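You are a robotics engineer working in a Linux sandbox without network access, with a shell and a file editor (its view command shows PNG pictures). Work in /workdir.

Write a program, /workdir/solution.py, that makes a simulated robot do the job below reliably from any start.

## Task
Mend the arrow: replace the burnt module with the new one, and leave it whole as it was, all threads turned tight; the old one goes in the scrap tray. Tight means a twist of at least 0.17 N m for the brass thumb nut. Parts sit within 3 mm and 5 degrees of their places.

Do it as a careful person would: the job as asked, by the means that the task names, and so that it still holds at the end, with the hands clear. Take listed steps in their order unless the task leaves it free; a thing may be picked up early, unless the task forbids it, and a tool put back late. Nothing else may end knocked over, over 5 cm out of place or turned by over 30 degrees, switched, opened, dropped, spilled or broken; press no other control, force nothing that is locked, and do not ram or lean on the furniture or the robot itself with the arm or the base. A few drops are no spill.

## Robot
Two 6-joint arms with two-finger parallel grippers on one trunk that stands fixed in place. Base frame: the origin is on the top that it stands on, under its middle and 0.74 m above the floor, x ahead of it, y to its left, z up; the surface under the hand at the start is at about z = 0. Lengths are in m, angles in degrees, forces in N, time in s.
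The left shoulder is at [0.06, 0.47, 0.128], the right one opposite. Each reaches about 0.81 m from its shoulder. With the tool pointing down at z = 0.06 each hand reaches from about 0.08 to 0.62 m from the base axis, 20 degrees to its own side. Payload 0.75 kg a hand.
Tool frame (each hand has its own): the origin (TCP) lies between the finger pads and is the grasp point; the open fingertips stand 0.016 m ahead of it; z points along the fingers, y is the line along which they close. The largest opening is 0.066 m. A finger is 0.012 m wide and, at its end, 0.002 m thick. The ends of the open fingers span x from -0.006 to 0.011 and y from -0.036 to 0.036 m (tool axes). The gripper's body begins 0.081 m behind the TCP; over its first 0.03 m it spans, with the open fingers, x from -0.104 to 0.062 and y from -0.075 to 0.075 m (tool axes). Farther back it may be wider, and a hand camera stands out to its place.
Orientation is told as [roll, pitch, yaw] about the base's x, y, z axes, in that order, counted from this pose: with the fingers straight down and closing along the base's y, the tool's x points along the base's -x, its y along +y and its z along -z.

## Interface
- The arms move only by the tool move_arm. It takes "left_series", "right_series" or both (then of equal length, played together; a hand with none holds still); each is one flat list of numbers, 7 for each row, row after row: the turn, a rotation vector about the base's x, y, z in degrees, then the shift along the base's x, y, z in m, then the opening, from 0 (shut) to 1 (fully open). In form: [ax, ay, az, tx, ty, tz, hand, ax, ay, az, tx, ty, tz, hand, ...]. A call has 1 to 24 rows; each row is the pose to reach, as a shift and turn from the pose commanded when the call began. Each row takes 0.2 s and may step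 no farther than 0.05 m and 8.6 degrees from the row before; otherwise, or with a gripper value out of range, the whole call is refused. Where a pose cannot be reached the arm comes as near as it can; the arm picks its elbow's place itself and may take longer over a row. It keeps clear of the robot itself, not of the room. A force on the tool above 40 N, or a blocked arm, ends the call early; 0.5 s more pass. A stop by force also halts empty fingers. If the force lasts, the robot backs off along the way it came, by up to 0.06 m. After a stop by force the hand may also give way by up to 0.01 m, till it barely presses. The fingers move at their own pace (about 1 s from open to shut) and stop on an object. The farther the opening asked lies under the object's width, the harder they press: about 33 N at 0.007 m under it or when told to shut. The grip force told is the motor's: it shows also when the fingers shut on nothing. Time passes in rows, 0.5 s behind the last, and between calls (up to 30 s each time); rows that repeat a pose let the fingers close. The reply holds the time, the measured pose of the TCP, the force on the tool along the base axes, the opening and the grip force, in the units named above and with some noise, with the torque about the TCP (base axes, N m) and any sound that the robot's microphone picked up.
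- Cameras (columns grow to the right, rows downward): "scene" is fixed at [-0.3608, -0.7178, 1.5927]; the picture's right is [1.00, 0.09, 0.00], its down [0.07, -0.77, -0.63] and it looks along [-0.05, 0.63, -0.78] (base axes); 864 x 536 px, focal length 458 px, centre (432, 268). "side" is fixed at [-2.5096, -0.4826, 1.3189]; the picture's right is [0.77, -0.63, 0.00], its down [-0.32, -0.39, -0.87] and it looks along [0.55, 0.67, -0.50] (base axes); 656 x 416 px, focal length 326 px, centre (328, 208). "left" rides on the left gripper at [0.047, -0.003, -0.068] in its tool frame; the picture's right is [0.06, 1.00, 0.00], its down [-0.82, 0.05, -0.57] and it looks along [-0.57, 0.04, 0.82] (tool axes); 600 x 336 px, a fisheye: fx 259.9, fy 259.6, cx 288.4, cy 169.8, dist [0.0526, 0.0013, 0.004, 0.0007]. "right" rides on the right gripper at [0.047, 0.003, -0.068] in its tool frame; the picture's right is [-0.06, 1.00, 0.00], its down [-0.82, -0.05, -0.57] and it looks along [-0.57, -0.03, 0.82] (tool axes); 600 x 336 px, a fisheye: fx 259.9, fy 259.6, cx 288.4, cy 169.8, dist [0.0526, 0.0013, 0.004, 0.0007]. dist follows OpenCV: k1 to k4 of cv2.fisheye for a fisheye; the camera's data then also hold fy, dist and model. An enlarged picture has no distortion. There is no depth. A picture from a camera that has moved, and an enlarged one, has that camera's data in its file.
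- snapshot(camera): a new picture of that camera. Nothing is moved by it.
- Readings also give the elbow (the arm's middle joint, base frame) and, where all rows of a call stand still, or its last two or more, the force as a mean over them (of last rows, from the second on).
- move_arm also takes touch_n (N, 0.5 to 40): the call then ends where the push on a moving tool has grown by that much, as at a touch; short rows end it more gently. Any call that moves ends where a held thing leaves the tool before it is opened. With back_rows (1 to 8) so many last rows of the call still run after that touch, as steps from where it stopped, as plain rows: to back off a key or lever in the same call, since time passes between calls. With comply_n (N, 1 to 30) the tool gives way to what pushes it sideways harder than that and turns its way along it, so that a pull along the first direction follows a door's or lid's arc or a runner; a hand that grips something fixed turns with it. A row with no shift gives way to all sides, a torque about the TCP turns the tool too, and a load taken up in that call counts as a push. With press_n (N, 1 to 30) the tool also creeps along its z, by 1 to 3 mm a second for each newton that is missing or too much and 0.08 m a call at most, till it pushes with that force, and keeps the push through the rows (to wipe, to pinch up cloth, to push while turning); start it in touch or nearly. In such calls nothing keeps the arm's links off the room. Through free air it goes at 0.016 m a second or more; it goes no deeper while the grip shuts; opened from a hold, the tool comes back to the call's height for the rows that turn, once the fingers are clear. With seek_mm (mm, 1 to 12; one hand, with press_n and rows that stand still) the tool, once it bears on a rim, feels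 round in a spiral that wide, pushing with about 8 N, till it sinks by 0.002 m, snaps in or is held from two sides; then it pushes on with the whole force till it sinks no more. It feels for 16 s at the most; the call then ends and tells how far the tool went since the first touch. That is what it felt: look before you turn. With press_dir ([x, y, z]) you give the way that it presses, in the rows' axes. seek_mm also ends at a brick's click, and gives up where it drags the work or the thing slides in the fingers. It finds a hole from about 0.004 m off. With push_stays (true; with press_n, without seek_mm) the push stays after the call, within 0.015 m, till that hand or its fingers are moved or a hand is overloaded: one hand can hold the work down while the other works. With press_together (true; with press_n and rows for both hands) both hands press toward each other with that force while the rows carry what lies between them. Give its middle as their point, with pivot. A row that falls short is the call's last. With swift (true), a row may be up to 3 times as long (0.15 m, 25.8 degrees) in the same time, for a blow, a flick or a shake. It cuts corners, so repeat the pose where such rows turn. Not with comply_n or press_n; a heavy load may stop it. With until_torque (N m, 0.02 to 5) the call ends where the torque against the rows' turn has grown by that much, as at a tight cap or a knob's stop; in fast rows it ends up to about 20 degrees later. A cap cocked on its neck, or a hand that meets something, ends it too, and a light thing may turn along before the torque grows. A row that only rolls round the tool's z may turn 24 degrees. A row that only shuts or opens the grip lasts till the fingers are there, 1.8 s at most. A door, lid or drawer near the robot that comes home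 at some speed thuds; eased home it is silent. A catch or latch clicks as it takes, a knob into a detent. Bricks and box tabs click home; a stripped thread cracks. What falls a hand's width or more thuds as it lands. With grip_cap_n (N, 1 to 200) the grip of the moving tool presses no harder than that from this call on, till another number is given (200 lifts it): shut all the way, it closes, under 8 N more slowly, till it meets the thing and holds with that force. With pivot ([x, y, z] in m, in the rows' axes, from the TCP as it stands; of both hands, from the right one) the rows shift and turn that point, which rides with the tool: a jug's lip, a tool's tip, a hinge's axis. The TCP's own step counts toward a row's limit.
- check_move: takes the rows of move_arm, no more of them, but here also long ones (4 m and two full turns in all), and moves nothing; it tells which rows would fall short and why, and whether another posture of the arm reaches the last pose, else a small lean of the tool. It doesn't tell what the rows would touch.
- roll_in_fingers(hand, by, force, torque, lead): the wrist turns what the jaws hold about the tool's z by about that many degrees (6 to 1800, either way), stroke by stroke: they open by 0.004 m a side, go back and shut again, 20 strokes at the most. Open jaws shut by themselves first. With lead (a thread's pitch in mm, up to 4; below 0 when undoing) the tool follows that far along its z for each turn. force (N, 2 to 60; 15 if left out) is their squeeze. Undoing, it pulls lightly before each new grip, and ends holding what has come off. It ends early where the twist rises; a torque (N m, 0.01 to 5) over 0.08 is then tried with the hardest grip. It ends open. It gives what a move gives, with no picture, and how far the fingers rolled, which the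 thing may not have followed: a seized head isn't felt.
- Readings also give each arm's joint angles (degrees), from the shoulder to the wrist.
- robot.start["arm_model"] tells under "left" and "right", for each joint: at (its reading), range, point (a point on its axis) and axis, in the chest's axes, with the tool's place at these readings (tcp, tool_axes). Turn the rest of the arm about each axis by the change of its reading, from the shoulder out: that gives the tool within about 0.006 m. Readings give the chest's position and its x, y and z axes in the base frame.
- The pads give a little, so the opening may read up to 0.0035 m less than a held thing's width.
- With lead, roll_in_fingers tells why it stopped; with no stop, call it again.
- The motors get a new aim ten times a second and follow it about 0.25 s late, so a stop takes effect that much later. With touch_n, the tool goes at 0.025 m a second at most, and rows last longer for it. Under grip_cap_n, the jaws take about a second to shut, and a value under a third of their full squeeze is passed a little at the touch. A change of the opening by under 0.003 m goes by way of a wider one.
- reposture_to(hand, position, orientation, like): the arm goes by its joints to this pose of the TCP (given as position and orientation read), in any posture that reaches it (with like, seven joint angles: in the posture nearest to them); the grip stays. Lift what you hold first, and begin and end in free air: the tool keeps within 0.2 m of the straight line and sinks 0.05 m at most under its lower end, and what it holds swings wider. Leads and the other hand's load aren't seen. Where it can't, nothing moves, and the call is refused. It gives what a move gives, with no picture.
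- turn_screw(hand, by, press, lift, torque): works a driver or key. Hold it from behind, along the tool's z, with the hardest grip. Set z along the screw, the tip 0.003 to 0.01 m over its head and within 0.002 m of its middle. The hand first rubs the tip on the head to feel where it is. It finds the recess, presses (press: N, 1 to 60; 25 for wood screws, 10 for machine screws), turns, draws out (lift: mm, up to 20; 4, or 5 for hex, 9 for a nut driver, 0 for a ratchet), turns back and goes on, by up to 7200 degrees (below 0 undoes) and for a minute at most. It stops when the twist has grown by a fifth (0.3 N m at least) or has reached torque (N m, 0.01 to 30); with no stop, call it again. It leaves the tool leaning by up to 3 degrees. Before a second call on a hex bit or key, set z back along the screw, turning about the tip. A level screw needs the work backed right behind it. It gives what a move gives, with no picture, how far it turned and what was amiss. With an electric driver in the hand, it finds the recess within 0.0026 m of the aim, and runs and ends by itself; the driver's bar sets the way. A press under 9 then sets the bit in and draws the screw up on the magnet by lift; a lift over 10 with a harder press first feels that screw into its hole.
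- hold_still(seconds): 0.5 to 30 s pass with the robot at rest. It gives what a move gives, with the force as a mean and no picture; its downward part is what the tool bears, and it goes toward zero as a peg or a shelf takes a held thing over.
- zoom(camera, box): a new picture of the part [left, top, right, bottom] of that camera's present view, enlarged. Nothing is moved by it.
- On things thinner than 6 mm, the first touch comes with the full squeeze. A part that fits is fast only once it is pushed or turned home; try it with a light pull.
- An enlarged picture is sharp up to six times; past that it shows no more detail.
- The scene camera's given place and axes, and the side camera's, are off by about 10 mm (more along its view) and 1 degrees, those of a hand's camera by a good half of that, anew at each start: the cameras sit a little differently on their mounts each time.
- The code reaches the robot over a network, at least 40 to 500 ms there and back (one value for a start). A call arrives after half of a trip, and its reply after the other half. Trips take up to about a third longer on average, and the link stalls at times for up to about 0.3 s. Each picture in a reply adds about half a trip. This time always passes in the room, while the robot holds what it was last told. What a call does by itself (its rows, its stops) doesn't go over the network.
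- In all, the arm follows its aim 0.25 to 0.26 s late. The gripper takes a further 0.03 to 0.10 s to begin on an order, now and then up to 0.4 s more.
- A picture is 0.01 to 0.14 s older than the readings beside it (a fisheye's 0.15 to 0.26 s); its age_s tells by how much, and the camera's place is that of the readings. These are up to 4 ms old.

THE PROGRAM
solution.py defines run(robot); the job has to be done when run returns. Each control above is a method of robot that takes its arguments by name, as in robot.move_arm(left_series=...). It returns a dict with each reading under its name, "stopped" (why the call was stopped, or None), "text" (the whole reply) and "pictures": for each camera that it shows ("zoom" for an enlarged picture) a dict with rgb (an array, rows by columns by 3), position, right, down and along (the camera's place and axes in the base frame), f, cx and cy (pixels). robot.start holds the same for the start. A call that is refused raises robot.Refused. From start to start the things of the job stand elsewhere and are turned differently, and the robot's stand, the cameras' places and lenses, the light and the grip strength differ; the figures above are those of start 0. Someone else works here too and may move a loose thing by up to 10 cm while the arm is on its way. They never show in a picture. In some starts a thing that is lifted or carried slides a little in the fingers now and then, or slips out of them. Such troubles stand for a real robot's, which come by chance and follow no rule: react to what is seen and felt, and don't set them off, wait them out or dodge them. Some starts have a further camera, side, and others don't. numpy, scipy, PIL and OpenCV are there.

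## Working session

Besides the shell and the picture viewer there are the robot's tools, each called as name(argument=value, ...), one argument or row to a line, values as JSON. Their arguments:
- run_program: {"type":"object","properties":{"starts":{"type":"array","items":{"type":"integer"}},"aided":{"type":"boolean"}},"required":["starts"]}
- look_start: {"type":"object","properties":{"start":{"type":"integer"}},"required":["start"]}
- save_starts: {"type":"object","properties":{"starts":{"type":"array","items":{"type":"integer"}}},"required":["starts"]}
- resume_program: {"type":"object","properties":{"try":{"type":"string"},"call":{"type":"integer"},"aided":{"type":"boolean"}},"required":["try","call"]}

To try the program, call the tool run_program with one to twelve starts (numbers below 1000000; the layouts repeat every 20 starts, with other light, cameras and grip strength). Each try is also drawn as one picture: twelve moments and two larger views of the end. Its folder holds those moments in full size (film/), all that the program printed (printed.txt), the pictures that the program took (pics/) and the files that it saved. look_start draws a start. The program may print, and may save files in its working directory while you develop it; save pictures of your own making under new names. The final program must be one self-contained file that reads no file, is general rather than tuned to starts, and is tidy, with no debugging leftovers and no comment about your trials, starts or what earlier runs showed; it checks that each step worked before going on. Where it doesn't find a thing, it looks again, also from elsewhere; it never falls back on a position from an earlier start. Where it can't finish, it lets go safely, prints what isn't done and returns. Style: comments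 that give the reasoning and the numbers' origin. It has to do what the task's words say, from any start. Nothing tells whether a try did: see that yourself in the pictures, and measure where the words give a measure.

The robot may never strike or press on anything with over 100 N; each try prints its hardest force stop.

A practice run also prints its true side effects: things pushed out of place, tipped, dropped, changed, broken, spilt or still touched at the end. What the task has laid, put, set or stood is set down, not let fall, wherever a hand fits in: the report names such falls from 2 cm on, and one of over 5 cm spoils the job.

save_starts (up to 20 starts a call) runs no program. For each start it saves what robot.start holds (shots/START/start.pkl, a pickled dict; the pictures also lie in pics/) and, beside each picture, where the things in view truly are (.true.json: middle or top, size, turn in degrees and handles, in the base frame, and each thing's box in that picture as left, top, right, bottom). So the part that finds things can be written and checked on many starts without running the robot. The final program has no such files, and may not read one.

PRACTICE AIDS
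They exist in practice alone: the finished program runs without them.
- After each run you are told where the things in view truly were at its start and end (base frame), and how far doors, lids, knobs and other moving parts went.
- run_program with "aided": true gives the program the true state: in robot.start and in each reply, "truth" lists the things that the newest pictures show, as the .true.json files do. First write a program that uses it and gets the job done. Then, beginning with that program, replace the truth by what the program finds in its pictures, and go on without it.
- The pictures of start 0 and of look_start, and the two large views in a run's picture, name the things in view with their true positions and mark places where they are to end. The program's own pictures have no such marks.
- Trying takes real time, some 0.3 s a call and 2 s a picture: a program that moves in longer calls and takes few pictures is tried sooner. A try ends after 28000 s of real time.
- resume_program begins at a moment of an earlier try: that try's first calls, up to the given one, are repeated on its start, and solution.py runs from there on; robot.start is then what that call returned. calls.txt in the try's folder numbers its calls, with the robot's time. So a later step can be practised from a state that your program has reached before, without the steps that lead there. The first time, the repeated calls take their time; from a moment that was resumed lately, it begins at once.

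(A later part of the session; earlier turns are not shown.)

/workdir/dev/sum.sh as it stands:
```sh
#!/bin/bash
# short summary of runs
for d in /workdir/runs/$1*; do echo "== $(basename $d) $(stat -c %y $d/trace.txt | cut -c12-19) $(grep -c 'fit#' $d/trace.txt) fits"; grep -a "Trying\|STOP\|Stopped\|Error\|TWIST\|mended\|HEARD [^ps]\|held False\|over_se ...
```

run_program(
  starts=[820,821,824,825,826,828,829,834,835,837,838,839],
)

```text
start 820: the program ran to its end; ended at 885 s after 463 calls; force stops 0; side effects: none; picture: runs/057_start820/film.png
truly, at the start (base frame, m): arrow sign board middle [0.179, 0.191, 0.024], turned -132.0 degrees; grey hood middle [0.129, 0.135, 0.026], turned -132.0 degrees; new module middle [0.17, -0.061, 0.01], turned 155.0 degrees; scrap tray top [0.339, -0.049, 0.004], turned 135.0 degrees; cocktail sign leaflet middle [0.569, -0.53, 0.133], turned -90.0 degrees; orange neon curl middle [0.391, -0.34, 0.008], turned -98.0 degrees; marked clear plate middle [0.27, -0.53, 0.005], turned -90.0 degrees; blue neon vee middle [0.294, -0.315, 0.008], turned -86.0 degrees; gel glue bottle middle [0.385, -0.725, 0.061], turned -90.0 degrees; yellow neon reel middle [0.545, 0.405, 0.018], turned -138.0 degrees; long blue neon stroke middle [0.195, -0.315, 0.008], turned -93.0 degrees; orange neon arc middle [0.225, 0.714, 0.008], turned 180.0 degrees; orange neon reel middle [0.575, 0.69, 0.018], turned -138.0 degrees
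truly, at the end (base frame, m): arrow sign board middle [0.176, 0.194, 0.024], turned -134.0 degrees; grey hood middle [0.124, 0.14, 0.026], turned -134.0 degrees; brass thumb nut middle [0.106, 0.158, 0.047], turned -155.0 degrees; burnt module middle [0.341, -0.05, 0.014], turned 167.0 degrees; scrap tray top [0.339, -0.049, 0.004], turned 135.0 degrees; marked clear plate middle [0.27, -0.53, 0.005], turned -90.0 degrees; blue neon vee middle [0.294, -0.315, 0.008], turned -86.0 degrees; long blue neon stroke middle [0.195, -0.315, 0.008], turned -93.0 degrees; orange neon curl middle [0.391, -0.34, 0.008], turned -98.0 degrees; orange neon arc middle [0.225, 0.714, 0.008], turned 180.0 degrees; cocktail sign leaflet middle [0.569, -0.53, 0.133], turned -90.0 degrees; gel glue bottle middle [0.385, -0.725, 0.061], turned -90.0 degrees; yellow neon reel middle [0.545, 0.405, 0.018], turned -138.0 degrees; white neon leg middle [0.273, 0.83, 0.008], turned -93.0 degrees; orange neon reel middle [0.575, 0.69, 0.018], turned -138.0 degrees
Trying again: the new module was moved.
The arrow is mended.

start 821: the program ran to its end; ended at 859 s after 440 calls; force stops 0; side effects: none; picture: runs/057_start821/film.png
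truly, at the start (base frame, m): arrow sign board middle [0.234, 0.134, 0.024], turned -128.0 degrees; grey hood middle [0.188, 0.075, 0.026], turned -128.0 degrees; new module middle [0.175, -0.145, 0.01], turned -141.0 degrees; brass thumb nut middle [0.168, 0.09, 0.047], turned -128.0 degrees; scrap tray top [0.345, -0.115, 0.004], turned -90.0 degrees; scrap tray middle [0.345, -0.115, 0.012], turned -90.0 degrees; arrow sign leaflet middle [0.517, 0.038, 0.133], turned -89.0 degrees; yellow neon reel middle [0.545, 0.405, 0.018], turned -138.0 degrees; blue neon vee middle [0.294, -0.315, 0.008], turned -86.0 degrees; orange neon curl middle [0.391, -0.34, 0.008], turned -98.0 degrees; long blue neon stroke middle [0.195, -0.315, 0.008], turned -93.0 degrees
truly, at the end (base frame, m): arrow sign board middle [0.23, 0.136, 0.024], turned -129.0 degrees; grey hood middle [0.183, 0.078, 0.026], turned -129.0 degrees; new module middle [0.194, 0.068, 0.022], turned -129.0 degrees; brass thumb nut middle [0.163, 0.093, 0.047], turned -171.0 degrees; burnt module middle [0.349, -0.11, 0.014], turned -106.0 degrees; scrap tray top [0.345, -0.115, 0.004], turned -90.0 degrees; marked clear plate middle [0.27, -0.53, 0.005], turned -90.0 degrees; blue neon vee middle [0.294, -0.315, 0.008], turned -86.0 degrees; long blue neon stroke middle [0.195, -0.315, 0.008], turned -93.0 degrees; orange neon curl middle [0.391, -0.34, 0.008], turned -98.0 degrees; gel glue bottle middle [0.385, -0.725, 0.061], turned -90.0 degrees; orange neon arc middle [0.225, 0.714, 0.008], turned 180.0 degrees; cocktail sign leaflet middle [0.569, -0.53, 0.133], turned -90.0 degrees; yellow neon reel middle [0.545, 0.405, 0.018], turned -138.0 degrees; scrap tray middle [0.345, -0.115,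 0.012], turned -90.0 degrees; white neon leg middle [0.273, 0.83, 0.008], turned -93.0 degrees
The arrow is mended.

start 824: the program ran to its end; ended at 788 s after 408 calls; force stops 0; side effects: none; picture: runs/057_start824/film.png
truly, at the start (base frame, m): arrow sign board middle [0.189, 0.158, 0.024], turned -87.0 degrees; grey hood middle [0.193, 0.083, 0.026], turned -87.0 degrees; new module middle [0.2, -0.138, 0.01], turned -10.0 degrees; brass thumb nut middle [0.168, 0.082, 0.047], turned -87.0 degrees; scrap tray top [0.302, -0.1, 0.004], turned 24.0 degrees; scrap tray middle [0.302, -0.1, 0.012], turned 24.0 degrees; yellow neon reel middle [0.595, 0.455, 0.018], turned -138.0 degrees; long blue neon stroke middle [0.245, -0.265, 0.008], turned -93.0 degrees; blue neon vee middle [0.345, -0.265, 0.008], turned -86.0 degrees; arrow sign leaflet middle [0.579, 0.041, 0.133], turned -83.0 degrees; orange neon curl middle [0.442, -0.29, 0.008], turned -98.0 degrees
truly, at the end (base frame, m): arrow sign board middle [0.186, 0.156, 0.024], turned -87.0 degrees; grey hood middle [0.189, 0.081, 0.026], turned -87.0 degrees; new module middle [0.204, 0.081, 0.022], turned -87.0 degrees; brass thumb nut middle [0.164, 0.079, 0.047], turned -145.0 degrees; burnt module middle [0.303, -0.099, 0.014], turned 34.0 degrees; scrap tray top [0.302, -0.1, 0.004], turned 24.0 degrees; marked clear plate middle [0.32, -0.48, 0.005], turned -90.0 degrees; long blue neon stroke middle [0.245, -0.265, 0.008], turned -93.0 degrees; blue neon vee middle [0.345, -0.265, 0.008], turned -86.0 degrees; gel glue bottle middle [0.435, -0.675, 0.061], turned -90.0 degrees; orange neon curl middle [0.442, -0.29, 0.008], turned -98.0 degrees; cocktail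 sign leaflet middle [0.619, -0.48, 0.133], turned -90.0 degrees; orange neon arc middle [0.275, 0.765, 0.008], turned -180.0 degrees; yellow neon reel middle [0.595, 0.455, 0.018], turned -138.0 degrees; scrap tray middle [0.302, -0.1, 0.012], turned 24.0 degrees
The arrow is mended.

start 825: the program ran to its end; ended at 1508 s after 717 calls; force stops 0; side effects: none; picture: runs/057_start825/film.png
truly, at the start (base frame, m): arrow sign board middle [0.232, 0.179, 0.024], turned -107.0 degrees; grey hood middle [0.21, 0.107, 0.026], turned -107.0 degrees; new module middle [0.264, 0.004, 0.01], turned -93.0 degrees; brass thumb nut middle [0.186, 0.114, 0.047], turned -107.0 degrees; scrap tray top [0.301, -0.12, 0.004], turned 154.0 degrees; scrap tray middle [0.301, -0.12, 0.012], turned 154.0 degrees; arrow sign leaflet middle [0.558, 0.015, 0.133], turned -92.0 degrees; yellow neon reel middle [0.545, 0.405, 0.018], turned -138.0 degrees; blue neon vee middle [0.294, -0.315, 0.008], turned -86.0 degrees; long blue neon stroke middle [0.195, -0.315, 0.008], turned -93.0 degrees; orange neon curl middle [0.391, -0.34, 0.008], turned -98.0 degrees; orange neon arc middle [0.225, 0.714, 0.008], turned 180.0 degrees
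truly, at the end (base frame, m): arrow sign board middle [0.233, 0.164, 0.024], turned -101.0 degrees; grey hood middle [0.219, 0.089, 0.026], turned -101.0 degrees; new module middle [0.234, 0.087, 0.022], turned -101.0 degrees; brass thumb nut middle [0.194, 0.095, 0.047], turned 103.0 degrees; burnt module middle [0.298, -0.121, 0.014], turned 156.0 degrees; scrap tray top [0.301, -0.12, 0.004], turned 154.0 degrees; marked clear plate middle [0.27, -0.53, 0.005], turned -90.0 degrees; blue neon vee middle [0.294, -0.315, 0.008], turned -86.0 degrees; long blue neon stroke middle [0.195, -0.315, 0.008], turned -93.0 degrees; orange neon curl middle [0.391, -0.34, 0.008], turned -98.0 degrees; cocktail sign leaflet middle [0.569, -0.53, 0.133], turned -90.0 degrees; orange neon arc middle [0.225, 0.714, 0.008], turned 180.0 degrees; gel glue bottle middle [0.385, -0.725, 0.061], turned -90.0 degrees; yellow neon reel middle [0.545, 0.405, 0.018], turned -138.0 degrees; scrap tray middle [0.301, -0.12, 0.012], turned 154.0 degrees; orange neon reel middle [0.575, 0.69, 0.018], turned -138.0 degrees
Trying again: the thumb nut stands on the stud's end.
Trying again: the thumb nut stands on the stud's end.
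Trying again: the thumb nut stands on the stud's end.
Trying again: the thumb nut stands on the stud's end.
The arrow is mended.

start 826: the program ran to its end; ended at 1083 s after 506 calls; force stops 0; side effects: none; picture: runs/057_start826/film.png
truly, at the start (base frame, m): arrow sign board middle [0.358, 0.122, 0.024], turned -82.0 degrees; grey hood middle [0.369, 0.048, 0.026], turned -82.0 degrees; new module middle [0.284, -0.114, 0.01], turned 69.0 degrees; brass thumb nut middle [0.344, 0.045, 0.047], turned -82.0 degrees; scrap tray top [0.395, -0.115, 0.004], turned -90.0 degrees; scrap tray middle [0.395, -0.115, 0.012], turned -90.0 degrees; blue neon vee middle [0.344, -0.315, 0.008], turned -86.0 degrees; long blue neon stroke middle [0.245, -0.315, 0.008], turned -93.0 degrees; arrow sign leaflet middle [0.59, 0.039, 0.133], turned -93.0 degrees; orange neon curl middle [0.441, -0.34, 0.008], turned -98.0 degrees; yellow neon reel middle [0.595, 0.405, 0.018], turned -138.0 degrees
truly, at the end (base frame, m): arrow sign board middle [0.355, 0.121, 0.024], turned -83.0 degrees; grey hood middle [0.364, 0.047, 0.026], turned -83.0 degrees; new module middle [0.379, 0.048, 0.022], turned -83.0 degrees; brass thumb nut middle [0.339, 0.044, 0.047], turned -135.0 degrees; burnt module middle [0.397, -0.116, 0.014], turned 43.0 degrees; scrap tray top [0.395, -0.115, 0.004], turned -90.0 degrees; marked clear plate middle [0.32, -0.53, 0.005], turned -90.0 degrees; long blue neon stroke middle [0.245, -0.315, 0.008], turned -93.0 degrees; blue neon vee middle [0.344, -0.315, 0.008], turned -86.0 degrees; orange neon curl middle [0.441, -0.34, 0.008], turned -98.0 degrees; orange neon arc middle [0.275, 0.714, 0.008], turned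 180.0 degrees; cocktail sign leaflet middle [0.619, -0.53, 0.133], turned -90.0 degrees; yellow neon reel middle [0.595, 0.405, 0.018], turned -138.0 degrees; scrap tray middle [0.395, -0.115, 0.012], turned -90.0 degrees; white neon leg middle [0.323, 0.83, 0.008], turned -93.0 degrees
Trying again: the hood has not gone all the way down.
The arrow is mended.

start 828: the program ran to its end; ended at 801 s after 444 calls; force stops 0; side effects: none; picture: runs/057_start828/film.png
truly, at the start (base frame, m): arrow sign board middle [0.216, 0.065, 0.024], turned -38.0 degrees; grey hood middle [0.274, 0.018, 0.026], turned -38.0 degrees; new module middle [0.411, 0.089, 0.01], turned 62.0 degrees; brass thumb nut middle [0.259, -0.001, 0.047], turned -38.0 degrees; scrap tray top [0.308, -0.151, 0.004], turned -79.0 degrees; scrap tray middle [0.308, -0.151, 0.012], turned -79.0 degrees; blue neon vee middle [0.344, -0.315, 0.008], turned -86.0 degrees; long blue neon stroke middle [0.245, -0.315, 0.008], turned -93.0 degrees; orange neon curl middle [0.441, -0.34, 0.008], turned -98.0 degrees; arrow sign leaflet middle [0.579, 0.008, 0.133], turned -83.0 degrees; yellow neon reel middle [0.595, 0.405, 0.018], turned -138.0 degrees; marked clear plate middle [0.32, -0.53, 0.005], turned -90.0 degrees
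truly, at the end (base frame, m): arrow sign board middle [0.209, 0.079, 0.024], turned -39.0 degrees; grey hood middle [0.267, 0.032, 0.026], turned -39.0 degrees; new module middle [0.276, 0.044, 0.022], turned -39.0 degrees; brass thumb nut middle [0.251, 0.013, 0.047], turned 80.0 degrees; burnt module middle [0.307, -0.151, 0.014], turned -17.0 degrees; scrap tray top [0.308, -0.151, 0.004], turned -79.0 degrees; marked clear plate middle [0.32, -0.53, 0.005], turned -90.0 degrees; long blue neon stroke middle [0.245, -0.315, 0.008], turned -93.0 degrees; blue neon vee middle [0.344, -0.315, 0.008], turned -86.0 degrees; orange neon curl middle [0.441, -0.34, 0.008], turned -98.0 degrees; orange neon arc middle [0.275, 0.714, 0.008], turned 180.0 degrees; scrap tray middle [0.308, -0.151, 0.012], turned -79.0 degrees; cocktail sign leaflet middle [0.619, -0.53, 0.133], turned -90.0 degrees; yellow neon reel middle [0.595, 0.405, 0.018], turned -138.0 degrees; white neon leg middle [0.323, 0.83, 0.008], turned -93.0 degrees
The arrow is mended.

start 829: the program ran to its end; ended at 1002 s after 532 calls; force stops 0; side effects: none; picture: runs/057_start829/film.png
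truly, at the start (base frame, m): arrow sign board middle [0.188, 0.09, 0.024], turned -84.0 degrees; grey hood middle [0.196, 0.015, 0.026], turned -84.0 degrees; new module middle [0.286, -0.115, 0.01], turned -53.0 degrees; brass thumb nut middle [0.171, 0.012, 0.047], turned -84.0 degrees; scrap tray top [0.395, -0.065, 0.004], turned -90.0 degrees; scrap tray middle [0.395, -0.065, 0.012], turned -90.0 degrees; blue neon vee middle [0.344, -0.265, 0.008], turned -86.0 degrees; long blue neon stroke middle [0.245, -0.265, 0.008], turned -93.0 degrees; orange neon curl middle [0.441, -0.29, 0.008], turned -98.0 degrees; arrow sign leaflet middle [0.557, 0.114, 0.133], turned -88.0 degrees; marked clear plate middle [0.32, -0.48, 0.005], turned -90.0 degrees
truly, at the end (base frame, m): arrow sign board middle [0.179, 0.091, 0.024], turned -88.0 degrees; grey hood middle [0.182, 0.016, 0.026], turned -88.0 degrees; new module middle [0.197, 0.016, 0.022], turned -88.0 degrees; brass thumb nut middle [0.157, 0.015, 0.047], turned 175.0 degrees; burnt module middle [0.396, -0.066, 0.014], turned 97.0 degrees; scrap tray top [0.395, -0.065, 0.004], turned -90.0 degrees; marked clear plate middle [0.32, -0.48, 0.005], turned -90.0 degrees; long blue neon stroke middle [0.245, -0.265, 0.008], turned -93.0 degrees; blue neon vee middle [0.344, -0.265, 0.008], turned -86.0 degrees; gel glue bottle middle [0.435, -0.675, 0.061], turned -90.0 degrees; orange neon curl middle [0.441, -0.29, 0.008], turned -98.0 degrees; orange neon arc middle [0.275, 0.764, 0.008], turned 180.0 degrees; cocktail sign leaflet middle [0.619, -0.48, 0.133], turned -90.0 degrees; yellow neon reel middle [0.595, 0.455, 0.018], turned -138.0 degrees
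Trying again: the thumb nut stands on the stud's end.
The arrow is mended.

start 834: the program ran to its end; ended at 883 s after 447 calls; force stops 0; side effects: none; picture: runs/057_start834/film.png
truly, at the start (base frame, m): arrow sign board middle [0.333, 0.153, 0.024], turned -86.0 degrees; grey hood middle [0.338, 0.078, 0.026], turned -86.0 degrees; new module middle [0.23, -0.02, 0.01], turned -80.0 degrees; brass thumb nut middle [0.313, 0.076, 0.047], turned -86.0 degrees; scrap tray top [0.301, -0.122, 0.004], turned 118.0 degrees; scrap tray middle [0.301, -0.122, 0.012], turned 118.0 degrees; yellow neon reel middle [0.545, 0.405, 0.018], turned -138.0 degrees; arrow sign leaflet middle [0.538, 0.044, 0.133], turned -86.0 degrees; blue neon vee middle [0.295, -0.315, 0.008], turned -86.0 degrees; orange neon curl middle [0.392, -0.34, 0.008], turned -98.0 degrees; long blue neon stroke middle [0.195, -0.315, 0.008], turned -93.0 degrees; orange neon reel middle [0.575, 0.69, 0.018], turned -138.0 degrees
truly, at the end (base frame, m): arrow sign board middle [0.33, 0.151, 0.024], turned -87.0 degrees; grey hood middle [0.334, 0.076, 0.026], turned -87.0 degrees; new module middle [0.349, 0.077, 0.022], turned -87.0 degrees; brass thumb nut middle [0.309, 0.075, 0.047], turned -152.0 degrees; burnt module middle [0.301, -0.125, 0.014], turned 34.0 degrees; scrap tray top [0.301, -0.122, 0.004], turned 118.0 degrees; marked clear plate middle [0.27, -0.53, 0.005], turned -90.0 degrees; blue neon vee middle [0.295, -0.315, 0.008], turned -86.0 degrees; long blue neon stroke middle [0.195, -0.315, 0.008], turned -93.0 degrees; orange neon curl middle [0.392, -0.34, 0.008], turned -98.0 degrees; gel glue bottle middle [0.385, -0.725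, 0.061], turned -90.0 degrees; cocktail sign leaflet middle [0.569, -0.53, 0.133], turned -90.0 degrees; orange neon arc middle [0.225, 0.714, 0.008], turned -180.0 degrees; yellow neon reel middle [0.545, 0.405, 0.018], turned -138.0 degrees; scrap tray middle [0.301, -0.122, 0.012], turned 118.0 degrees; white neon leg middle [0.273, 0.83, 0.008], turned -93.0 degrees
The arrow is mended.

start 835: the program ran to its end; ended at 1023 s after 568 calls; force stops 0; side effects: none; picture: runs/057_start835/film.png
truly, at the start (base frame, m): arrow sign board middle [0.153, 0.023, 0.024], turned -92.0 degrees; grey hood middle [0.151, -0.052, 0.026], turned -92.0 degrees; new module middle [0.369, 0.169, 0.01], turned -3.0 degrees; brass thumb nut middle [0.126, -0.052, 0.047], turned -92.0 degrees; scrap tray top [0.345, -0.115, 0.004], turned -90.0 degrees; scrap tray middle [0.345, -0.115, 0.012], turned -90.0 degrees; blue neon vee middle [0.295, -0.315, 0.008], turned -86.0 degrees; arrow sign leaflet middle [0.539, -0.041, 0.133], turned -89.0 degrees; long blue neon stroke middle [0.195, -0.315, 0.008], turned -93.0 degrees; orange neon curl middle [0.392, -0.34, 0.008], turned -98.0 degrees; marked clear plate middle [0.27, -0.53, 0.005], turned -90.0 degrees; yellow neon reel middle [0.545, 0.405, 0.018], turned -138.0 degrees
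truly, at the end (base frame, m): arrow sign board middle [0.143, 0.028, 0.024], turned -97.0 degrees; grey hood middle [0.134, -0.047, 0.026], turned -97.0 degrees; new module middle [0.149, -0.048, 0.022], turned -97.0 degrees; brass thumb nut middle [0.109, -0.043, 0.047], turned 43.0 degrees; burnt module middle [0.348, -0.111, 0.014], turned 28.0 degrees; scrap tray top [0.345, -0.115, 0.004], turned -90.0 degrees; marked clear plate middle [0.27, -0.53, 0.005], turned -90.0 degrees; blue neon vee middle [0.295, -0.315, 0.008], turned -86.0 degrees; long blue neon stroke middle [0.195, -0.315, 0.008], turned -93.0 degrees; orange neon curl middle [0.392, -0.34, 0.008], turned -98.0 degrees; orange neon arc middle [0.225, 0.714, 0.008], turned -180.0 degrees; cocktail sign leaflet middle [0.569, -0.53, 0.133], turned -90.0 degrees; gel glue bottle middle [0.385, -0.725, 0.061], turned -90.0 degrees; yellow neon reel middle [0.545, 0.405, 0.018], turned -138.0 degrees; scrap tray middle [0.345, -0.115, 0.012], turned -90.0 degrees; white neon leg middle [0.273, 0.83, 0.008], turned -93.0 degrees
The arrow is mended.

start 837: the program ran to its end; ended at 1153 s after 540 calls; force stops 0; side effects: none; picture: runs/057_start837/film.png
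truly, at the start (base frame, m): arrow sign board middle [0.382, 0.149, 0.024], turned -61.0 degrees; grey hood middle [0.418, 0.083, 0.026], turned -61.0 degrees; new module middle [0.163, 0.103, 0.01], turned 90.0 degrees; brass thumb nut middle [0.396, 0.071, 0.047], turned -61.0 degrees; scrap tray top [0.278, -0.088, 0.004], turned 125.0 degrees; scrap tray middle [0.278, -0.088, 0.012], turned 125.0 degrees; long blue neon stroke middle [0.245, -0.265, 0.008], turned -93.0 degrees; blue neon vee middle [0.344, -0.265, 0.008], turned -86.0 degrees; arrow sign leaflet middle [0.62, 0.113, 0.133], turned -91.0 degrees; orange neon curl middle [0.441, -0.29, 0.008], turned -98.0 degrees; yellow neon reel middle [0.595, 0.455, 0.018], turned -138.0 degrees
truly, at the end (base frame, m): arrow sign board middle [0.375, 0.153, 0.024], turned -63.0 degrees; grey hood middle [0.41, 0.087, 0.026], turned -63.0 degrees; brass thumb nut middle [0.387, 0.075, 0.047], turned -138.0 degrees; burnt module middle [0.275, -0.086, 0.014], turned -43.0 degrees; scrap tray top [0.278, -0.088, 0.004], turned 125.0 degrees; marked clear plate middle [0.32, -0.48, 0.005], turned -90.0 degrees; long blue neon stroke middle [0.245, -0.265, 0.008], turned -93.0 degrees; blue neon vee middle [0.344, -0.265, 0.008], turned -86.0 degrees; gel glue bottle middle [0.435, -0.675, 0.061], turned -90.0 degrees; orange neon curl middle [0.441, -0.29, 0.008], turned -98.0 degrees; orange neon arc middle [0.275, 0.764, 0.008], turned 180.0 degrees; cocktail sign leaflet middle [0.619, -0.48, 0.133], turned -90.0 degrees; yellow neon reel middle [0.595, 0.455, 0.018], turned -138.0 degrees; scrap tray middle [0.278, -0.088, 0.012], turned 125.0 degrees
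Trying again: the burnt module was moved.
Trying again: the burnt module was moved.
Trying again: the burnt module was moved.
The arrow is mended.

start 838: the program ran to its end; ended at 883 s after 481 calls; force stops 0; side effects: none; picture: runs/057_start838/film.png
truly, at the start (base frame, m): arrow sign board middle [0.131, 0.207, 0.024], turned -89.0 degrees; grey hood middle [0.133, 0.132, 0.026], turned -89.0 degrees; new module middle [0.309, 0.011, 0.01], turned -135.0 degrees; brass thumb nut middle [0.108, 0.132, 0.047], turned -89.0 degrees; scrap tray top [0.347, 0.204, 0.004], turned 118.0 degrees; scrap tray middle [0.347, 0.204, 0.012], turned 118.0 degrees; blue neon vee middle [0.295, -0.215, 0.008], turned -86.0 degrees; arrow sign leaflet middle [0.556, 0.104, 0.133], turned -94.0 degrees; long blue neon stroke middle [0.195, -0.215, 0.008], turned -93.0 degrees; orange neon curl middle [0.392, -0.24, 0.008], turned -98.0 degrees; yellow neon reel middle [0.545, 0.505, 0.018], turned -138.0 degrees
truly, at the end (base frame, m): arrow sign board middle [0.133, 0.206, 0.024], turned -88.0 degrees; grey hood middle [0.135, 0.131, 0.026], turned -88.0 degrees; new module middle [0.15, 0.132, 0.022], turned -88.0 degrees; brass thumb nut middle [0.11, 0.131, 0.047], turned 163.0 degrees; burnt module middle [0.349, 0.2, 0.014], turned -69.0 degrees; scrap tray top [0.347, 0.204, 0.004], turned 117.0 degrees; marked clear plate middle [0.27, -0.43, 0.005], turned -90.0 degrees; blue neon vee middle [0.295, -0.215, 0.008], turned -86.0 degrees; long blue neon stroke middle [0.195, -0.215, 0.008], turned -93.0 degrees; scrap tray middle [0.347, 0.204, 0.012], turned 117.0 degrees; cocktail sign leaflet middle [0.569, -0.43, 0.133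], turned -90.0 degrees; orange neon curl middle [0.392, -0.24, 0.008], turned -98.0 degrees; yellow neon reel middle [0.545, 0.505, 0.018], turned -138.0 degrees; orange neon arc middle [0.225, 0.814, 0.008], turned -180.0 degrees
Trying again: the thumb nut stands on the stud's end.
The arrow is mended.

start 839: the program ran to its end; ended at 914 s after 531 calls; force stops 0; side effects: none; picture: runs/057_start839/film.png
truly, at the start (base frame, m): arrow sign board middle [0.192, 0.071, 0.024], turned -106.0 degrees; grey hood middle [0.171, -0.001, 0.026], turned -106.0 degrees; new module middle [0.337, 0.062, 0.01], turned 46.0 degrees; brass thumb nut middle [0.147, 0.006, 0.047], turned -106.0 degrees; scrap tray top [0.395, -0.065, 0.004], turned -90.0 degrees; scrap tray middle [0.395, -0.065, 0.012], turned -90.0 degrees; blue neon vee middle [0.344, -0.265, 0.008], turned -86.0 degrees; long blue neon stroke middle [0.245, -0.265, 0.008], turned -93.0 degrees; orange neon curl middle [0.441, -0.29, 0.008], turned -98.0 degrees; arrow sign leaflet middle [0.586, 0.083, 0.133], turned -83.0 degrees; yellow neon reel middle [0.595, 0.455, 0.018], turned -138.0 degrees; marked clear plate middle [0.32, -0.48, 0.005], turned -90.0 degrees
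truly, at the end (base frame, m): arrow sign board middle [0.189, 0.078, 0.024], turned -110.0 degrees; grey hood middle [0.164, 0.007, 0.026], turned -110.0 degrees; new module middle [0.178, 0.002, 0.022], turned -109.0 degrees; brass thumb nut middle [0.14, 0.016, 0.047], turned -145.0 degrees; burnt module middle [0.397, -0.069, 0.014], turned -128.0 degrees; scrap tray top [0.395, -0.065, 0.004], turned -90.0 degrees; marked clear plate middle [0.32, -0.48, 0.005], turned -90.0 degrees; long blue neon stroke middle [0.245, -0.265, 0.008], turned -93.0 degrees; blue neon vee middle [0.344, -0.265, 0.008], turned -86.0 degrees; orange neon curl middle [0.441, -0.29, 0.008], turned -98.0 degrees; gel glue bottle middle [0.435, -0.675, 0.061], turned -90.0 degrees; cocktail sign leaflet middle [0.619, -0.48, 0.133], turned -90.0 degrees; orange neon arc middle [0.275, 0.764, 0.008], turned 180.0 degrees; yellow neon reel middle [0.595, 0.455, 0.018], turned -138.0 degrees
The arrow is mended.
```

```bash
cd /workdir/dev; ./sum.sh 057 | grep -v "^\[.*\]0 *\[" | cut -c1-150; awk '/===== fit_nut/,/CHECKPOINT 6/' ../runs/057_start825/trace.txt | grep "set_down\|over_seat\|Trying\|held\| roll" | cut -c1-170 | head -90
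```

```text
== 057_start820 04:49:55 155 fits
   [237] Trying again: the new module was moved.
[295]4 [323]5 
   [454] TWIST 0.41 <4s>
[462]6 [463]7 
   [463] The arrow is mended.
== 057_start821 04:48:50 132 fits
   [431] TWIST 0.35 <4s>
[439]6 [440]7 
   [440] The arrow is mended.
== 057_start824 04:46:40 137 fits
   [399] TWIST 0.30 <3s>
[407]6 [408]7 
   [408] The arrow is mended.
== 057_start825 05:00:02 265 fits
   [356] Trying again: the thumb nut stands on the stud's end.
   [375] Trying again: the thumb nut stands on the stud's end.
   [415] Trying again: the thumb nut stands on the stud's end.
   [441] Trying again: the thumb nut stands on the stud's end.
   [708] TWIST 0.44 <16s>
[716]6 [717]7 
   [717] The arrow is mended.
== 057_start826 04:52:07 154 fits
   [319] Trying again: the hood has not gone all the way down.
[346]5 
   [497] TWIST 0.37 <10s>
[505]6 [506]7 
   [506] The arrow is mended.
== 057_start828 04:46:58 137 fits
   [435] TWIST 0.41 <3s>
[443]6 [444]7 
   [444] The arrow is mended.
== 057_start829 04:51:57 165 fits
   [380] Trying again: the thumb nut stands on the stud's end.
   [523] TWIST 0.39 <5s>
[531]6 [532]7 
   [532] The arrow is mended.
== 057_start834 04:49:59 136 fits
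   [438] TWIST 0.31 <4s>
[446]6 [447]7 
   [447] The arrow is mended.
== 057_start835 04:52:30 167 fits
   [559] TWIST 0.40 <11s>
[567]6 [568]7 
   [568] The arrow is mended.
== 057_start837 04:53:27 157 fits
   [221] Trying again: the burnt module was moved.
   [245] Trying again: the burnt module was moved.
   [273] Trying again: the burnt module was moved.
[318]3 [354]4 [391]5 
   [531] TWIST 0.36 <6s>
[539]6 [540]7 
   [540] The arrow is mended.
== 057_start838 04:49:59 163 fits
   [338] Trying again: the thumb nut stands on the stud's end.
   [472] TWIST 0.34 <5s>
[480]6 [481]7 
   [481] The arrow is mended.
== 057_start839 04:50:40 149 fits
   [522] TWIST 0.36 <10s>
[530]6 [531]7 
   [531] The arrow is mended.
[342]   held True [  0.13   0.06 -20.7 ] tilt 0.3 
[345]   held True [  0.2    0.24 -20.42] tilt 1.1 
[345]   over_seat [ 1.09  0.44 16.63 -0.82  1.07 -0.57] 
[346]   held True [  0.35   0.33 -20.59] tilt 1.4 
[346]   over_seat [ 1.22  0.8  16.6  -0.98  1.39 -0.52] 
[349]   held True [  0.45   0.26 -20.71] tilt 1.6 
[349]   over_seat [-1.1  -0.74  3.27  0.18  0.26  0.31] 
[353]   held True [  0.48   0.34 -20.83] tilt 1.6 
[353]   over_seat [ 0.3   0.2   5.93  0.35 -0.41  0.25] 
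[354]   set_down 5.9 -> (187.9,104.4,67.1,y71.5,t2.4) F [-0.9  1.2 11.1] load (188.0,104.1,46.3,y71.0,t1.0) 
[355]   roll -290 -> (185.7,102.5,67.5,y142.1,t2.6) J6 -144.6 lead -0.33 F [-2.6  2.3  7.4] T [-0.1   0.07  0.19] op 0.0239 
[356]   held True [  0.68   0.16 -21.41] tilt 1.0 
[356]   over_seat [   4.46   -0.24    0.04    2.41   -1.31 -112.31] 
[356] Trying again: the thumb nut stands on the stud's end.
[365]   held True [  0.67   0.13 -21.09] tilt 1.3 
[365]   over_seat [ 1.6   1.3  20.1   0.35 -0.71  0.62] 
[367]   held True [  0.63   0.09 -21.03] tilt 1.3 
[367]   over_seat [ 0.68  0.42 17.31  0.39 -0.75  0.23] 
[368]   held True [  0.55   0.08 -20.91] tilt 1.2 
[368]   over_seat [ 0.65  0.27 17.32  0.31 -0.86  0.21] 
[372]   held True [  0.61   0.16 -21.11] tilt 1.2 
[372]   over_seat [ 0.22 -0.64  3.85 -0.01  0.08 -0.15] 
[373]   set_down 3.9 -> (186.6,105.7,67.4,y51.5,t1.2) F [ 0.5 -0.3 11.4] load (186.8,105.8,46.2,y51.0,t0.1) 
[374]   roll -249 -> (185.0,103.9,67.6,y162.1,t1.4) J6 -124.6 lead -0.90 F [ 0.6 -0.6  7.6] T [0.04 0.07 0.16] op 0.0239 
[375]   held True [  0.58   0.06 -21.49] tilt 1.0 
[375]   over_seat [  2.96  -1.42  -0.08   1.27  -1.87 -92.35] 
[375] Trying again: the thumb nut stands on the stud's end.
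[383]   held True [  0.62   0.09 -21.48] tilt 1.1 
[385]   set_down 5.3 -> (180.3,-1.3,20.6,y161.9,t1.2) F [ 1.2 -5.   9.8] load (180.2,-1.2,-0.9,y161.4,t0.3) 
[403]   held True [  0.85  -0.03 -21.41] tilt 0.3 
[406]   held True [  0.92   0.08 -21.23] tilt 0.8 
[406]   over_seat [ 3.8   1.87 23.22  0.34 -0.87  0.54] 
[408]   held True [  1.09   0.11 -21.4 ] tilt 1.1 
[408]   over_seat [-0.81 -0.12 15.6   0.15  0.29  0.15] 
[409]   held True [  1.11   0.11 -21.4 ] tilt 1.2 
[409]   over_seat [-0.99 -0.14 15.39  0.11  0.48  0.15] 
[412]   held True [  1.23   0.12 -21.61] tilt 1.3 
[412]   over_seat [ 0.2   0.2   3.99  0.15  0.21 -0.05] 
[413]   set_down 4.0 -> (187.0,104.5,67.7,y51.5,t1.2) F [-0.2 -1.6 10.5] load (187.5,105.1,46.1,y51.5,t0.1) 
[414]   roll -249 -> (187.3,103.2,67.6,y163.3,t1.6) J6 -124.3 lead -0.72 F [ 0.6 -4.8 10.7] T [0.08 0.17 0.22] op 0.0239 
[415]   held True [  1.23   0.07 -21.97] tilt 1.1 
[415]   over_seat [  3.     0.01  -0.23   0.64  -2.43 -90.57] 
[415] Trying again: the thumb nut stands on the stud's end.
[424]   held True [  1.49   0.23 -21.78] tilt 1.7 
[424]   over_seat [ 1.85 -0.19 17.82  0.49  0.34 -0.4 ] 
[425]   held True [  1.47   0.25 -21.72] tilt 1.7 
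[425]   over_seat [ 1.43 -0.66 17.6   0.5   0.37 -0.43] 
[437]   held True [  1.53   0.25 -21.91] tilt 1.7 
[437]   over_seat [-0.1   0.46  3.44 -0.13  0.12  0.25] 
[439]   set_down 3.4 -> (187.2,103.2,67.7,y31.9,t2.0) F [-1.  -0.8 10.8] load (187.9,103.6,45.8,y31.9,t0.4) 
[440]   roll -208 -> (186.9,102.1,67.9,y-176.1,t2.6) J6 -104.7 lead -0.66 F [-1.  -1.  10.1] T [-0.06  0.1   0.15] op 0.0237 
[441]   held True [  1.43   0.1  -21.98] tilt 1.8 
[441]   over_seat [  5.04   0.34  -0.78   0.02  -4.24 -70.05] 
[441] Trying again: the thumb nut stands on the stud's end.
[453]   held True [  1.38   0.05 -21.91] tilt 1.7 
[455]   set_down 4.5 -> (319.6,60.3,21.0,y-176.0,t1.5) F [ 0.  -0.1  8. ] load (318.8,60.4,-0.9,y-176.0,t0.4) 
[475]   held True [  0.22  -0.   -20.42] tilt 0.2 
[478]   held True [  0.62   0.02 -20.88] tilt 0.2 
[481]   set_down 6.4 -> (120.0,178.7,19.8,y-177.0,t0.4) F [ 0.7  0.7 19.2] load (119.5,178.5,-1.0,y-177.3,t0.3) 
[505]   held True [  1.5   -0.02 -25.97] tilt 0.3 
[507]   held True [  1.44  -0.05 -25.92] tilt 0.3 
[507]   over_seat [-1.25  1.98 46.64  0.31  0.18  0.88] 
[509]   held True [  1.48   0.04 -25.98] tilt 0.4 
[509]   over_seat [ 0.28  1.12 46.68  0.05 -0.18  0.41] 
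[510]   held True [  1.51   0.04 -26.  ] tilt 0.4 
[510]   over_seat [ 0.36  1.19 46.66  0.1  -0.18  0.38] 
[516]   held True [  1.52   0.02 -26.02] tilt 0.4 
[516]   over_seat [-0.24 -0.17 10.08 -0.31  0.35  0.19] 
[517]   set_down 10.1 -> (209.0,99.7,37.9,y-15.2,t0.3) F [ 0.2  2.2 13.3] load (210.4,99.2,11.9,y-106.4,t0.1) 
[519]   held True [  1.53  -0.01 -25.86] tilt 0.6 
[519]   over_seat [ 0.5   0.51 -0.52  0.37  0.01  0.15] 
[544]   held True [  0.07  -0.06 -22.94] tilt 0.4 
[547]   held True [  0.18   0.04 -22.97] tilt 0.8 
[547]   over_seat [-0.64 -0.72 11.33 -0.28  0.48 -0.37] 
[549]   held True [  0.41   0.07 -23.14] tilt 1.4 
[549]   over_seat [-0.66  0.54 14.59  0.13  0.99 -0.12] 
[550]   held True [  0.45   0.09 -23.18] tilt 1.5 
[550]   over_seat [-0.45  1.13 15.22  0.03  1.04 -0.09] 
[554]   held True [  0.56   0.11 -23.48] tilt 1.5 
[554]   over_seat [-0.31  0.2   3.41  0.08 -0.11  0.15] 
[556]   set_down 3.4 -> (186.7,105.8,68.1,y31.8,t1.3) F [ 0.2 -0.5 14.2] load (186.6,105.9,44.6,y31.9,t0.2) 
[557]   roll -209 -> (186.0,105.4,67.1,y-176.7,t1.2) J6 -104.4 lead -0.62 F [ 0.5 -1.6 11.5] T [0.25 0.1  0.15] op 0.0237 
[558]   held True [  1.01   0.03 -23.13] tilt 1.8 
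[558]   over_seat [  0.06  -0.94  -2.14  -1.35  -2.93 -70.55] 
[567]   roll -210 -> (186.8,103.7,64.8,y-179.2,t0.3) J6 -105.5 lead -0.56 F [0.8 0.1 0.1] T [ 0.14 -0.14  0.11] op 0.0239 
[578]   roll -210 -> (185.8,104.1,65.2,y-179.0,t0.7) J6 -105.0 lead -0.38 F [-1.4  2.4 -0.5] T [-0.31 -0.14  0.12] op 0.0239 
[590]   roll -210 -> (187.1,103.5,64.7,y-177.6,t0.6) J6 -103.6 lead -0.83 F [ 0.4  0.1 -0.2] T [-0.04 -0.05  0.1 ] op 0.0237 
[599]   roll -210 -> (186.5,102.6,64.5,y-178.0,t0.6) J6 -103.9 lead -0.74 F [ 0.3 -3.2  0. ] T [-0.05 -0.06  0.1 ] op 0.0239 
[612]   roll -210 -> (188.2,100.7,64.2,y-178.1,t0.2) J6 -104.5 lead -0.36 F [-1.5  2.8  0.5] T [-0.07  0.06  0.17] op 0.0239 
[619]   roll -210 -> (189.3,100.0,63.9,y-178.4,t0.3) J6 -104.9 lead -0.45 F [ 0.1 -0.7 -0.2] T [-0.12  0.11  0.18] op 0.0239 
```

```bash
cd /workdir/dev; awk '/===== scrap_module/,/CHECKPOINT 3/' ../runs/057_start837/trace.txt | grep -v settle | cut -c1-170 | head -90
```

```text
[197] ===== scrap_module
[198]   fit#78 sign 0.81/141 (381.0,147.8,1.9,y-61.3,t0.4) d=[-0.21 -0.62  1.88  0.25 -0.3   0.04] s=0.8 
[198] plan_pull (0.0,4.5,28.4,y-90.0,t30.0) [-0.   -0.5  -0.87] hold (114.5,-27.5,12.0,y45.0,t35.0) [-0.41  0.41 -0.82] 
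[199] travel left (260.0,446.5,220.0,y0.0,t0.0) miss [-0.95 -0.78  6.23  0.02 -0.88 -0.1 ] q [ 10. -30. 119.  -6.  91.   7.] sag [-0.51  0.13 -0.12  0.15 -1.34 -0.17] 
[200] travel right (408.9,25.1,71.6,y-16.3,t35.3) miss [ -8.47  -3.97 -15.75  -1.45   1.21  -0.15] q [51. 35. 79. 20. 38. 58.] sag [ 0.27 -0.03 -0.55  0.12 -1.53  0.85] 
[201]   fit#79 sign 0.80/53 (380.1,149.8,0.7,y-61.8,t0.0) d=[-0.89  1.96  0.71 -0.    0.02 -0.47] s=1.2 
[203]   fit#80 sign 0.87/58 (379.1,148.9,0.3,y-61.5,t0.0) d=[-1.   -0.83  0.28  0.02 -0.01  0.27] s=0.6 
[207]   set_down 5.1 -> (406.8,27.0,27.3,y-16.3,t35.2) F [-4.6 -6.6  9.2] load None 
[208]   press right 13 -> (407.1,27.3,27.2,y-16.3,t35.4) F [-3.8 -3.9 18.7] other [ 1.2 -1.1 -1.4] 
[210] travel left (432.0,92.3,65.1,y-151.5,t30.0) miss [  0.99   4.09 -12.26   0.84   0.66   0.56] q [  38.   51.   48.   21.   95. -116.] sag [-0.05 -0.49 -0.69  0.39 -0
[211]   fit#81 sign 0.85/75 (378.7,149.8,-0.9,y-61.0,t0.5) d=[-0.36  0.88 -0.92  0.44 -0.1   0.51] s=0.5 
[213]   fit#82 sign 0.78/69 (378.8,149.9,-0.9,y-60.9,t0.3) d=[ 0.14  0.09 -0.95  0.33 -0.04  0.09] s=0.8 
[218]   fit#83 sign 0.57/28 (379.4,150.3,-1.1,y-61.7,t0.2) d=[ 0.57  0.5  -1.1   0.19 -0.14 -0.79] s=1.0 
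[218]   fit#84 sign 0.58/29 (379.6,150.6,-1.0,y-61.9,t0.2) d=[ 0.77  0.75 -1.04  0.17 -0.08 -1.02] s=1.1 
[221] travel right (260.0,-446.5,220.0,y0.0,t0.0) miss [ 0.74  1.12 10.03  0.61 -1.42  0.65] q [  7. -31. 118.  -0.  92.  10.] sag [ 0.16  0.4   0.89 -0.   -2.06  0.72] 
[221] Trying again: the burnt module was moved.
[222] RECOVER None 
[223]   fit#85 sign 0.82/93 (378.5,149.7,-1.5,y-60.8,t0.3) d=[-0.31 -0.12 -1.51  0.31 -0.07  0.12] s=0.4 
[223] plan_pull (0.0,4.5,28.4,y-90.0,t30.0) [-0.   -0.5  -0.87] hold (114.5,-27.5,12.0,y45.0,t35.0) [-0.41  0.41 -0.82] 
[225] travel left (260.0,446.5,220.0,y0.0,t0.0) miss [ 0.33 -0.79 12.19 -0.6  -1.78 -0.55] q [  9. -31. 118.  -5.  91.   6.] sag [ 0.06  0.17  0.94 -0.04 -1.54  0.71] 
[226] travel right (407.8,27.2,68.0,y-15.8,t35.3) miss [ -5.86  -6.15 -15.54  -1.7    1.03  -0.46] q [51. 35. 79. 21. 38. 58.] sag [ 0.01  0.16 -0.75  0.86 -1.58 -0.22] 
[227]   fit#86 sign 0.85/62 (380.2,149.7,0.8,y-61.8,t0.0) d=[ 1.64  0.03  0.83  0.02  0.   -0.98] s=0.7 
[230]   fit#87 sign 0.82/55 (380.5,149.5,1.0,y-61.8,t0.0) d=[ 0.38 -0.21  1.01 -0.04 -0.   -0.03] s=0.7 
[233]   set_down 7.6 -> (407.8,27.7,27.0,y-16.6,t35.6) F [-4.1 -7.3  7.6] load None 
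[234]   press right 13 -> (407.8,27.6,26.9,y-16.8,t35.7) F [-1.8 -0.3 22.3] other [ 3.3 -1.5  1. ] 
[236] travel left (433.2,92.7,65.9,y-151.8,t30.0) miss [ -2.09   1.05 -14.48   1.53   0.93   0.88] q [  39.   52.   47.   21.   96. -115.] sag [ 0.03 -0.73 -0.21  0.5  -0
[237]   fit#88 sign 0.81/71 (378.9,150.0,-0.7,y-60.9,t0.4) d=[-1.66  0.52 -0.69  0.42 -0.03  0.91] s=0.7 
[239]   fit#89 sign 0.78/60 (379.1,149.8,-1.1,y-60.7,t0.3) d=[ 0.18 -0.16 -1.09  0.27 -0.18  0.19] s=0.6 
[242]   fit#90 sign 0.53/27 (378.7,149.8,-0.6,y-60.9,t0.2) d=[-0.3   0.03 -0.6   0.18 -0.   -0.18] s=1.1 
[242]   fit#91 sign 0.62/33 (378.1,149.3,-1.2,y-60.5,t0.2) d=[-0.98 -0.49 -1.22  0.18 -0.13  0.2 ] s=1.2 
[245] travel right (260.0,-446.5,220.0,y0.0,t0.0) miss [ 1.9   0.68  9.14  1.35 -0.68  0.85] q [  6. -30. 118.   0.  92.   9.] sag [ 0.87 -0.11  0.85 -0.3  -2.07  1.63] 
[245] Trying again: the burnt module was moved.
[246] RECOVER None 
[247]   fit#92 sign 0.83/100 (378.7,149.7,-1.6,y-60.5,t0.3) d=[-0.3  -0.09 -1.55  0.2  -0.22  0.2 ] s=0.5 
[247] plan_pull (0.0,4.5,28.4,y-90.0,t30.0) [-0.   -0.5  -0.87] hold (114.5,-27.5,12.0,y45.0,t35.0) [-0.41  0.41 -0.82] 
[249] travel left (260.0,446.5,220.0,y0.0,t0.0) miss [-0.95 -1.75  9.87 -0.8  -1.59 -0.74] q [  9. -31. 118.  -5.  91.   6.] sag [ 0.07 -0.04  1.05 -0.2  -1.52  0.51] 
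[250] travel right (408.5,27.4,68.2,y-15.5,t35.2) miss [-12.15  -0.89 -12.39  -1.27   1.18  -0.55] q [52. 35. 78. 20. 38. 58.] sag [-0.09  0.01 -0.72  0.83 -1.34 -0.37] 
[251]   fit#93 sign 0.84/61 (380.2,149.8,0.7,y-61.5,t0.1) d=[ 1.43  0.17  0.74  0.08  0.02 -1.01] s=1.0 
[255]   fit#94 sign 0.87/59 (379.3,149.5,0.5,y-61.3,t0.0) d=[-0.88 -0.36  0.53  0.01 -0.04  0.18] s=0.6 
[258]   set_down 7.7 -> (408.9,26.5,27.3,y-15.9,t35.3) F [-0.8 -2.1  8. ] load None 
[259]   press right 13 -> (408.9,26.4,27.1,y-16.1,t35.5) F [-1.1 -2.  21.3] other [ 2.9 -1.9  0.8] 
[261] travel left (432.3,93.0,65.4,y-151.3,t30.0) miss [ -3.04   0.6  -12.88   1.4    0.93   0.49] q [  39.   51.   48.   21.   95. -115.] sag [-0.11 -0.85 -0.07  0.3  -0
[262]   fit#95 sign 0.83/76 (378.9,150.0,-1.0,y-60.8,t0.4) d=[-0.4   0.53 -1.05  0.37 -0.04  0.57] s=0.5 
[266]   fit#96 sign 0.69/64 (379.2,150.2,-1.1,y-60.8,t0.3) d=[ 0.35  0.22 -1.05  0.32  0.02 -0.01] s=0.8 
[266]   fit#97 sign 0.69/64 (379.2,150.2,-1.1,y-60.8,t0.3) d=[ 0.36  0.22 -1.05  0.32  0.02 -0.01] s=0.8 
[270]   fit#98 sign 0.55/29 (379.3,150.7,-1.4,y-61.6,t0.2) d=[ 0.07  0.56 -1.42  0.2  -0.14 -0.86] s=1.0 
[270]   fit#99 sign 0.54/31 (379.4,150.8,-1.5,y-61.7,t0.2) d=[ 0.17  0.67 -1.45  0.19 -0.14 -0.97] s=1.0 
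[273] travel right (260.0,-446.5,220.0,y0.0,t0.0) miss [ 1.64  0.51 10.    0.34 -1.    0.35] q [  7. -30. 118.  -1.  92.  10.] sag [ 0.24 -0.05  1.08 -0.09 -2.27  0.83] 
[273] Trying again: the burnt module was moved.
[274] RECOVER None 
[275]   fit#100 sign 0.79/89 (378.8,150.3,-1.4,y-60.6,t0.5) d=[-0.43  0.18 -1.45  0.44 -0.22  0.16] s=0.5 
[275] plan_pull (0.0,4.5,28.4,y-90.0,t30.0) [-0.   -0.5  -0.87] hold (114.5,-27.5,12.0,y45.0,t35.0) [-0.41  0.41 -0.82] 
[277] travel left (260.0,446.5,220.0,y0.0,t0.0) miss [-1.5  -1.76  9.72 -0.69 -1.66 -0.53] q [  9. -31. 119.  -5.  91.   6.] sag [-0.03  0.13  0.93 -0.07 -1.52  0.31] 
[278] travel right (408.3,27.7,67.8,y-15.6,t35.5) miss [ -5.49  -6.13 -12.56  -1.28   0.65  -0.09] q [51. 35. 79. 21. 37. 56.] sag [ 0.13  0.16 -0.78  0.28 -1.53  0.66] 
[279]   fit#101 sign 0.85/63 (379.9,150.2,0.8,y-61.5,t0.0) d=[ 1.15 -0.09  0.79  0.02  0.03 -0.88] s=0.7 
[282]   fit#102 sign 0.85/57 (380.4,149.9,0.9,y-61.6,t0.1) d=[ 0.53 -0.28  0.91 -0.05  0.01 -0.13] s=0.7 
[286]   set_down 5.9 -> (408.4,27.3,27.4,y-16.6,t35.1) F [-0.7 -1.6  6.4] load None 
[287]   press right 13 -> (408.4,27.3,27.3,y-16.7,t35.3) F [-1.6 -2.9 17.7] other [ 2.4 -1.2  1. ] 
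[289] travel left (433.3,93.3,65.8,y-151.6,t30.0) miss [ -2.02   2.13 -14.18   1.55   1.03   0.65] q [  38.   52.   47.   21.   96. -116.] sag [-0.03 -0.81 -0.15  0.5  -1
[290]   fit#103 sign 0.84/74 (378.7,150.0,-1.1,y-60.7,t0.4) d=[-1.73  0.1  -1.05  0.45  0.02  0.9 ] s=0.6 
[292]   fit#104 sign 0.80/59 (379.1,149.6,-1.4,y-60.5,t0.3) d=[ 0.4  -0.34 -1.38  0.18 -0.19  0.21] s=0.7 
[297]   fit#105 sign 0.69/41 (378.7,150.2,-1.2,y-60.9,t0.2) d=[-0.44  0.56 -1.21  0.13 -0.09 -0.35] s=0.7 
[297]   fit#106 sign 0.68/40 (378.7,150.2,-1.3,y-60.9,t0.2) d=[-0.41  0.59 -1.26  0.14 -0.11 -0.39] s=0.7 
[300] GRIP burnt module left 0.0227 (431.9,93.7,37.9,y-151.0,t30.2) 
[301]   HEARD pop
[301]   press left -2 -> (431.4,93.8,39.5,y-151.0,t30.4) F [-0.2  0.9 -5.5] other [-1.5 -1.7 19.1] 
[302]   press left -4 -> (431.8,92.8,45.5,y-151.4,t30.5) F [ 5.4 -4.3 -3.5] other [-0.4 -0.7 18.8] 
[305]   fit#107 burnt module 0.94/48 (429.1,91.1,31.5,y-61.7,t0.5) d=[ 0.96  0.52  0.47  0.39 -0.6  -0.15] s=0.5 
[305]   held True [-10.88  -0.05 -24.52] tilt 31.0 
[308] travel right (260.0,-446.5,220.0,y0.0,t0.0) miss [ 1.14  3.13  9.13  0.83 -1.13  1.05] q [  7. -30. 118.  -0.  92.  10.] sag [-0.27  0.11  0.83 -0.06 -1.95  0.49] 
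[310] travel left (281.6,-84.5,75.6,y-131.7,t31.0) miss [-1.22  1.13  0.63 -0.16 -0.18  0.07] q [ 62.  47.  52.  25.  73. -80.] sag [-0.21 -0.36 -0.6   0.53 -0.51 -0.51] 
[311]   fit#108 scrap tray 1.00/47 (284.5,-89.2,-1.7,y126.2,t0.3) d=[ 4.98 -2.08 -1.73  0.22 -0.24  0.16] s=0.4 
[312]   fit#109 burnt module 1.00/51 (277.9,-86.4,49.6,y-41.7,t0.3) d=[-0.44 -0.39 -0.07  0.21 -0.11 -0.05] s=0.5 
[312]   held True [-10.42  -0.12 -24.89] tilt 31.3 
[314]   set_down 5.6 -> (283.8,-84.5,30.3,y-131.8,t31.5) F [-0.3 -1.7  4.7] load (281.2,-87.6,3.7,y-41.8,t0.2) 
[318]   fit#110 burnt module 1.00/55 (281.0,-87.3,2.7,y-41.8,t0.1) d=[ 0.4  -0.11  0.43 -0.07  0.03  0.  ] s=0.6 
[318] CHECKPOINT 3 scrap_module 
```

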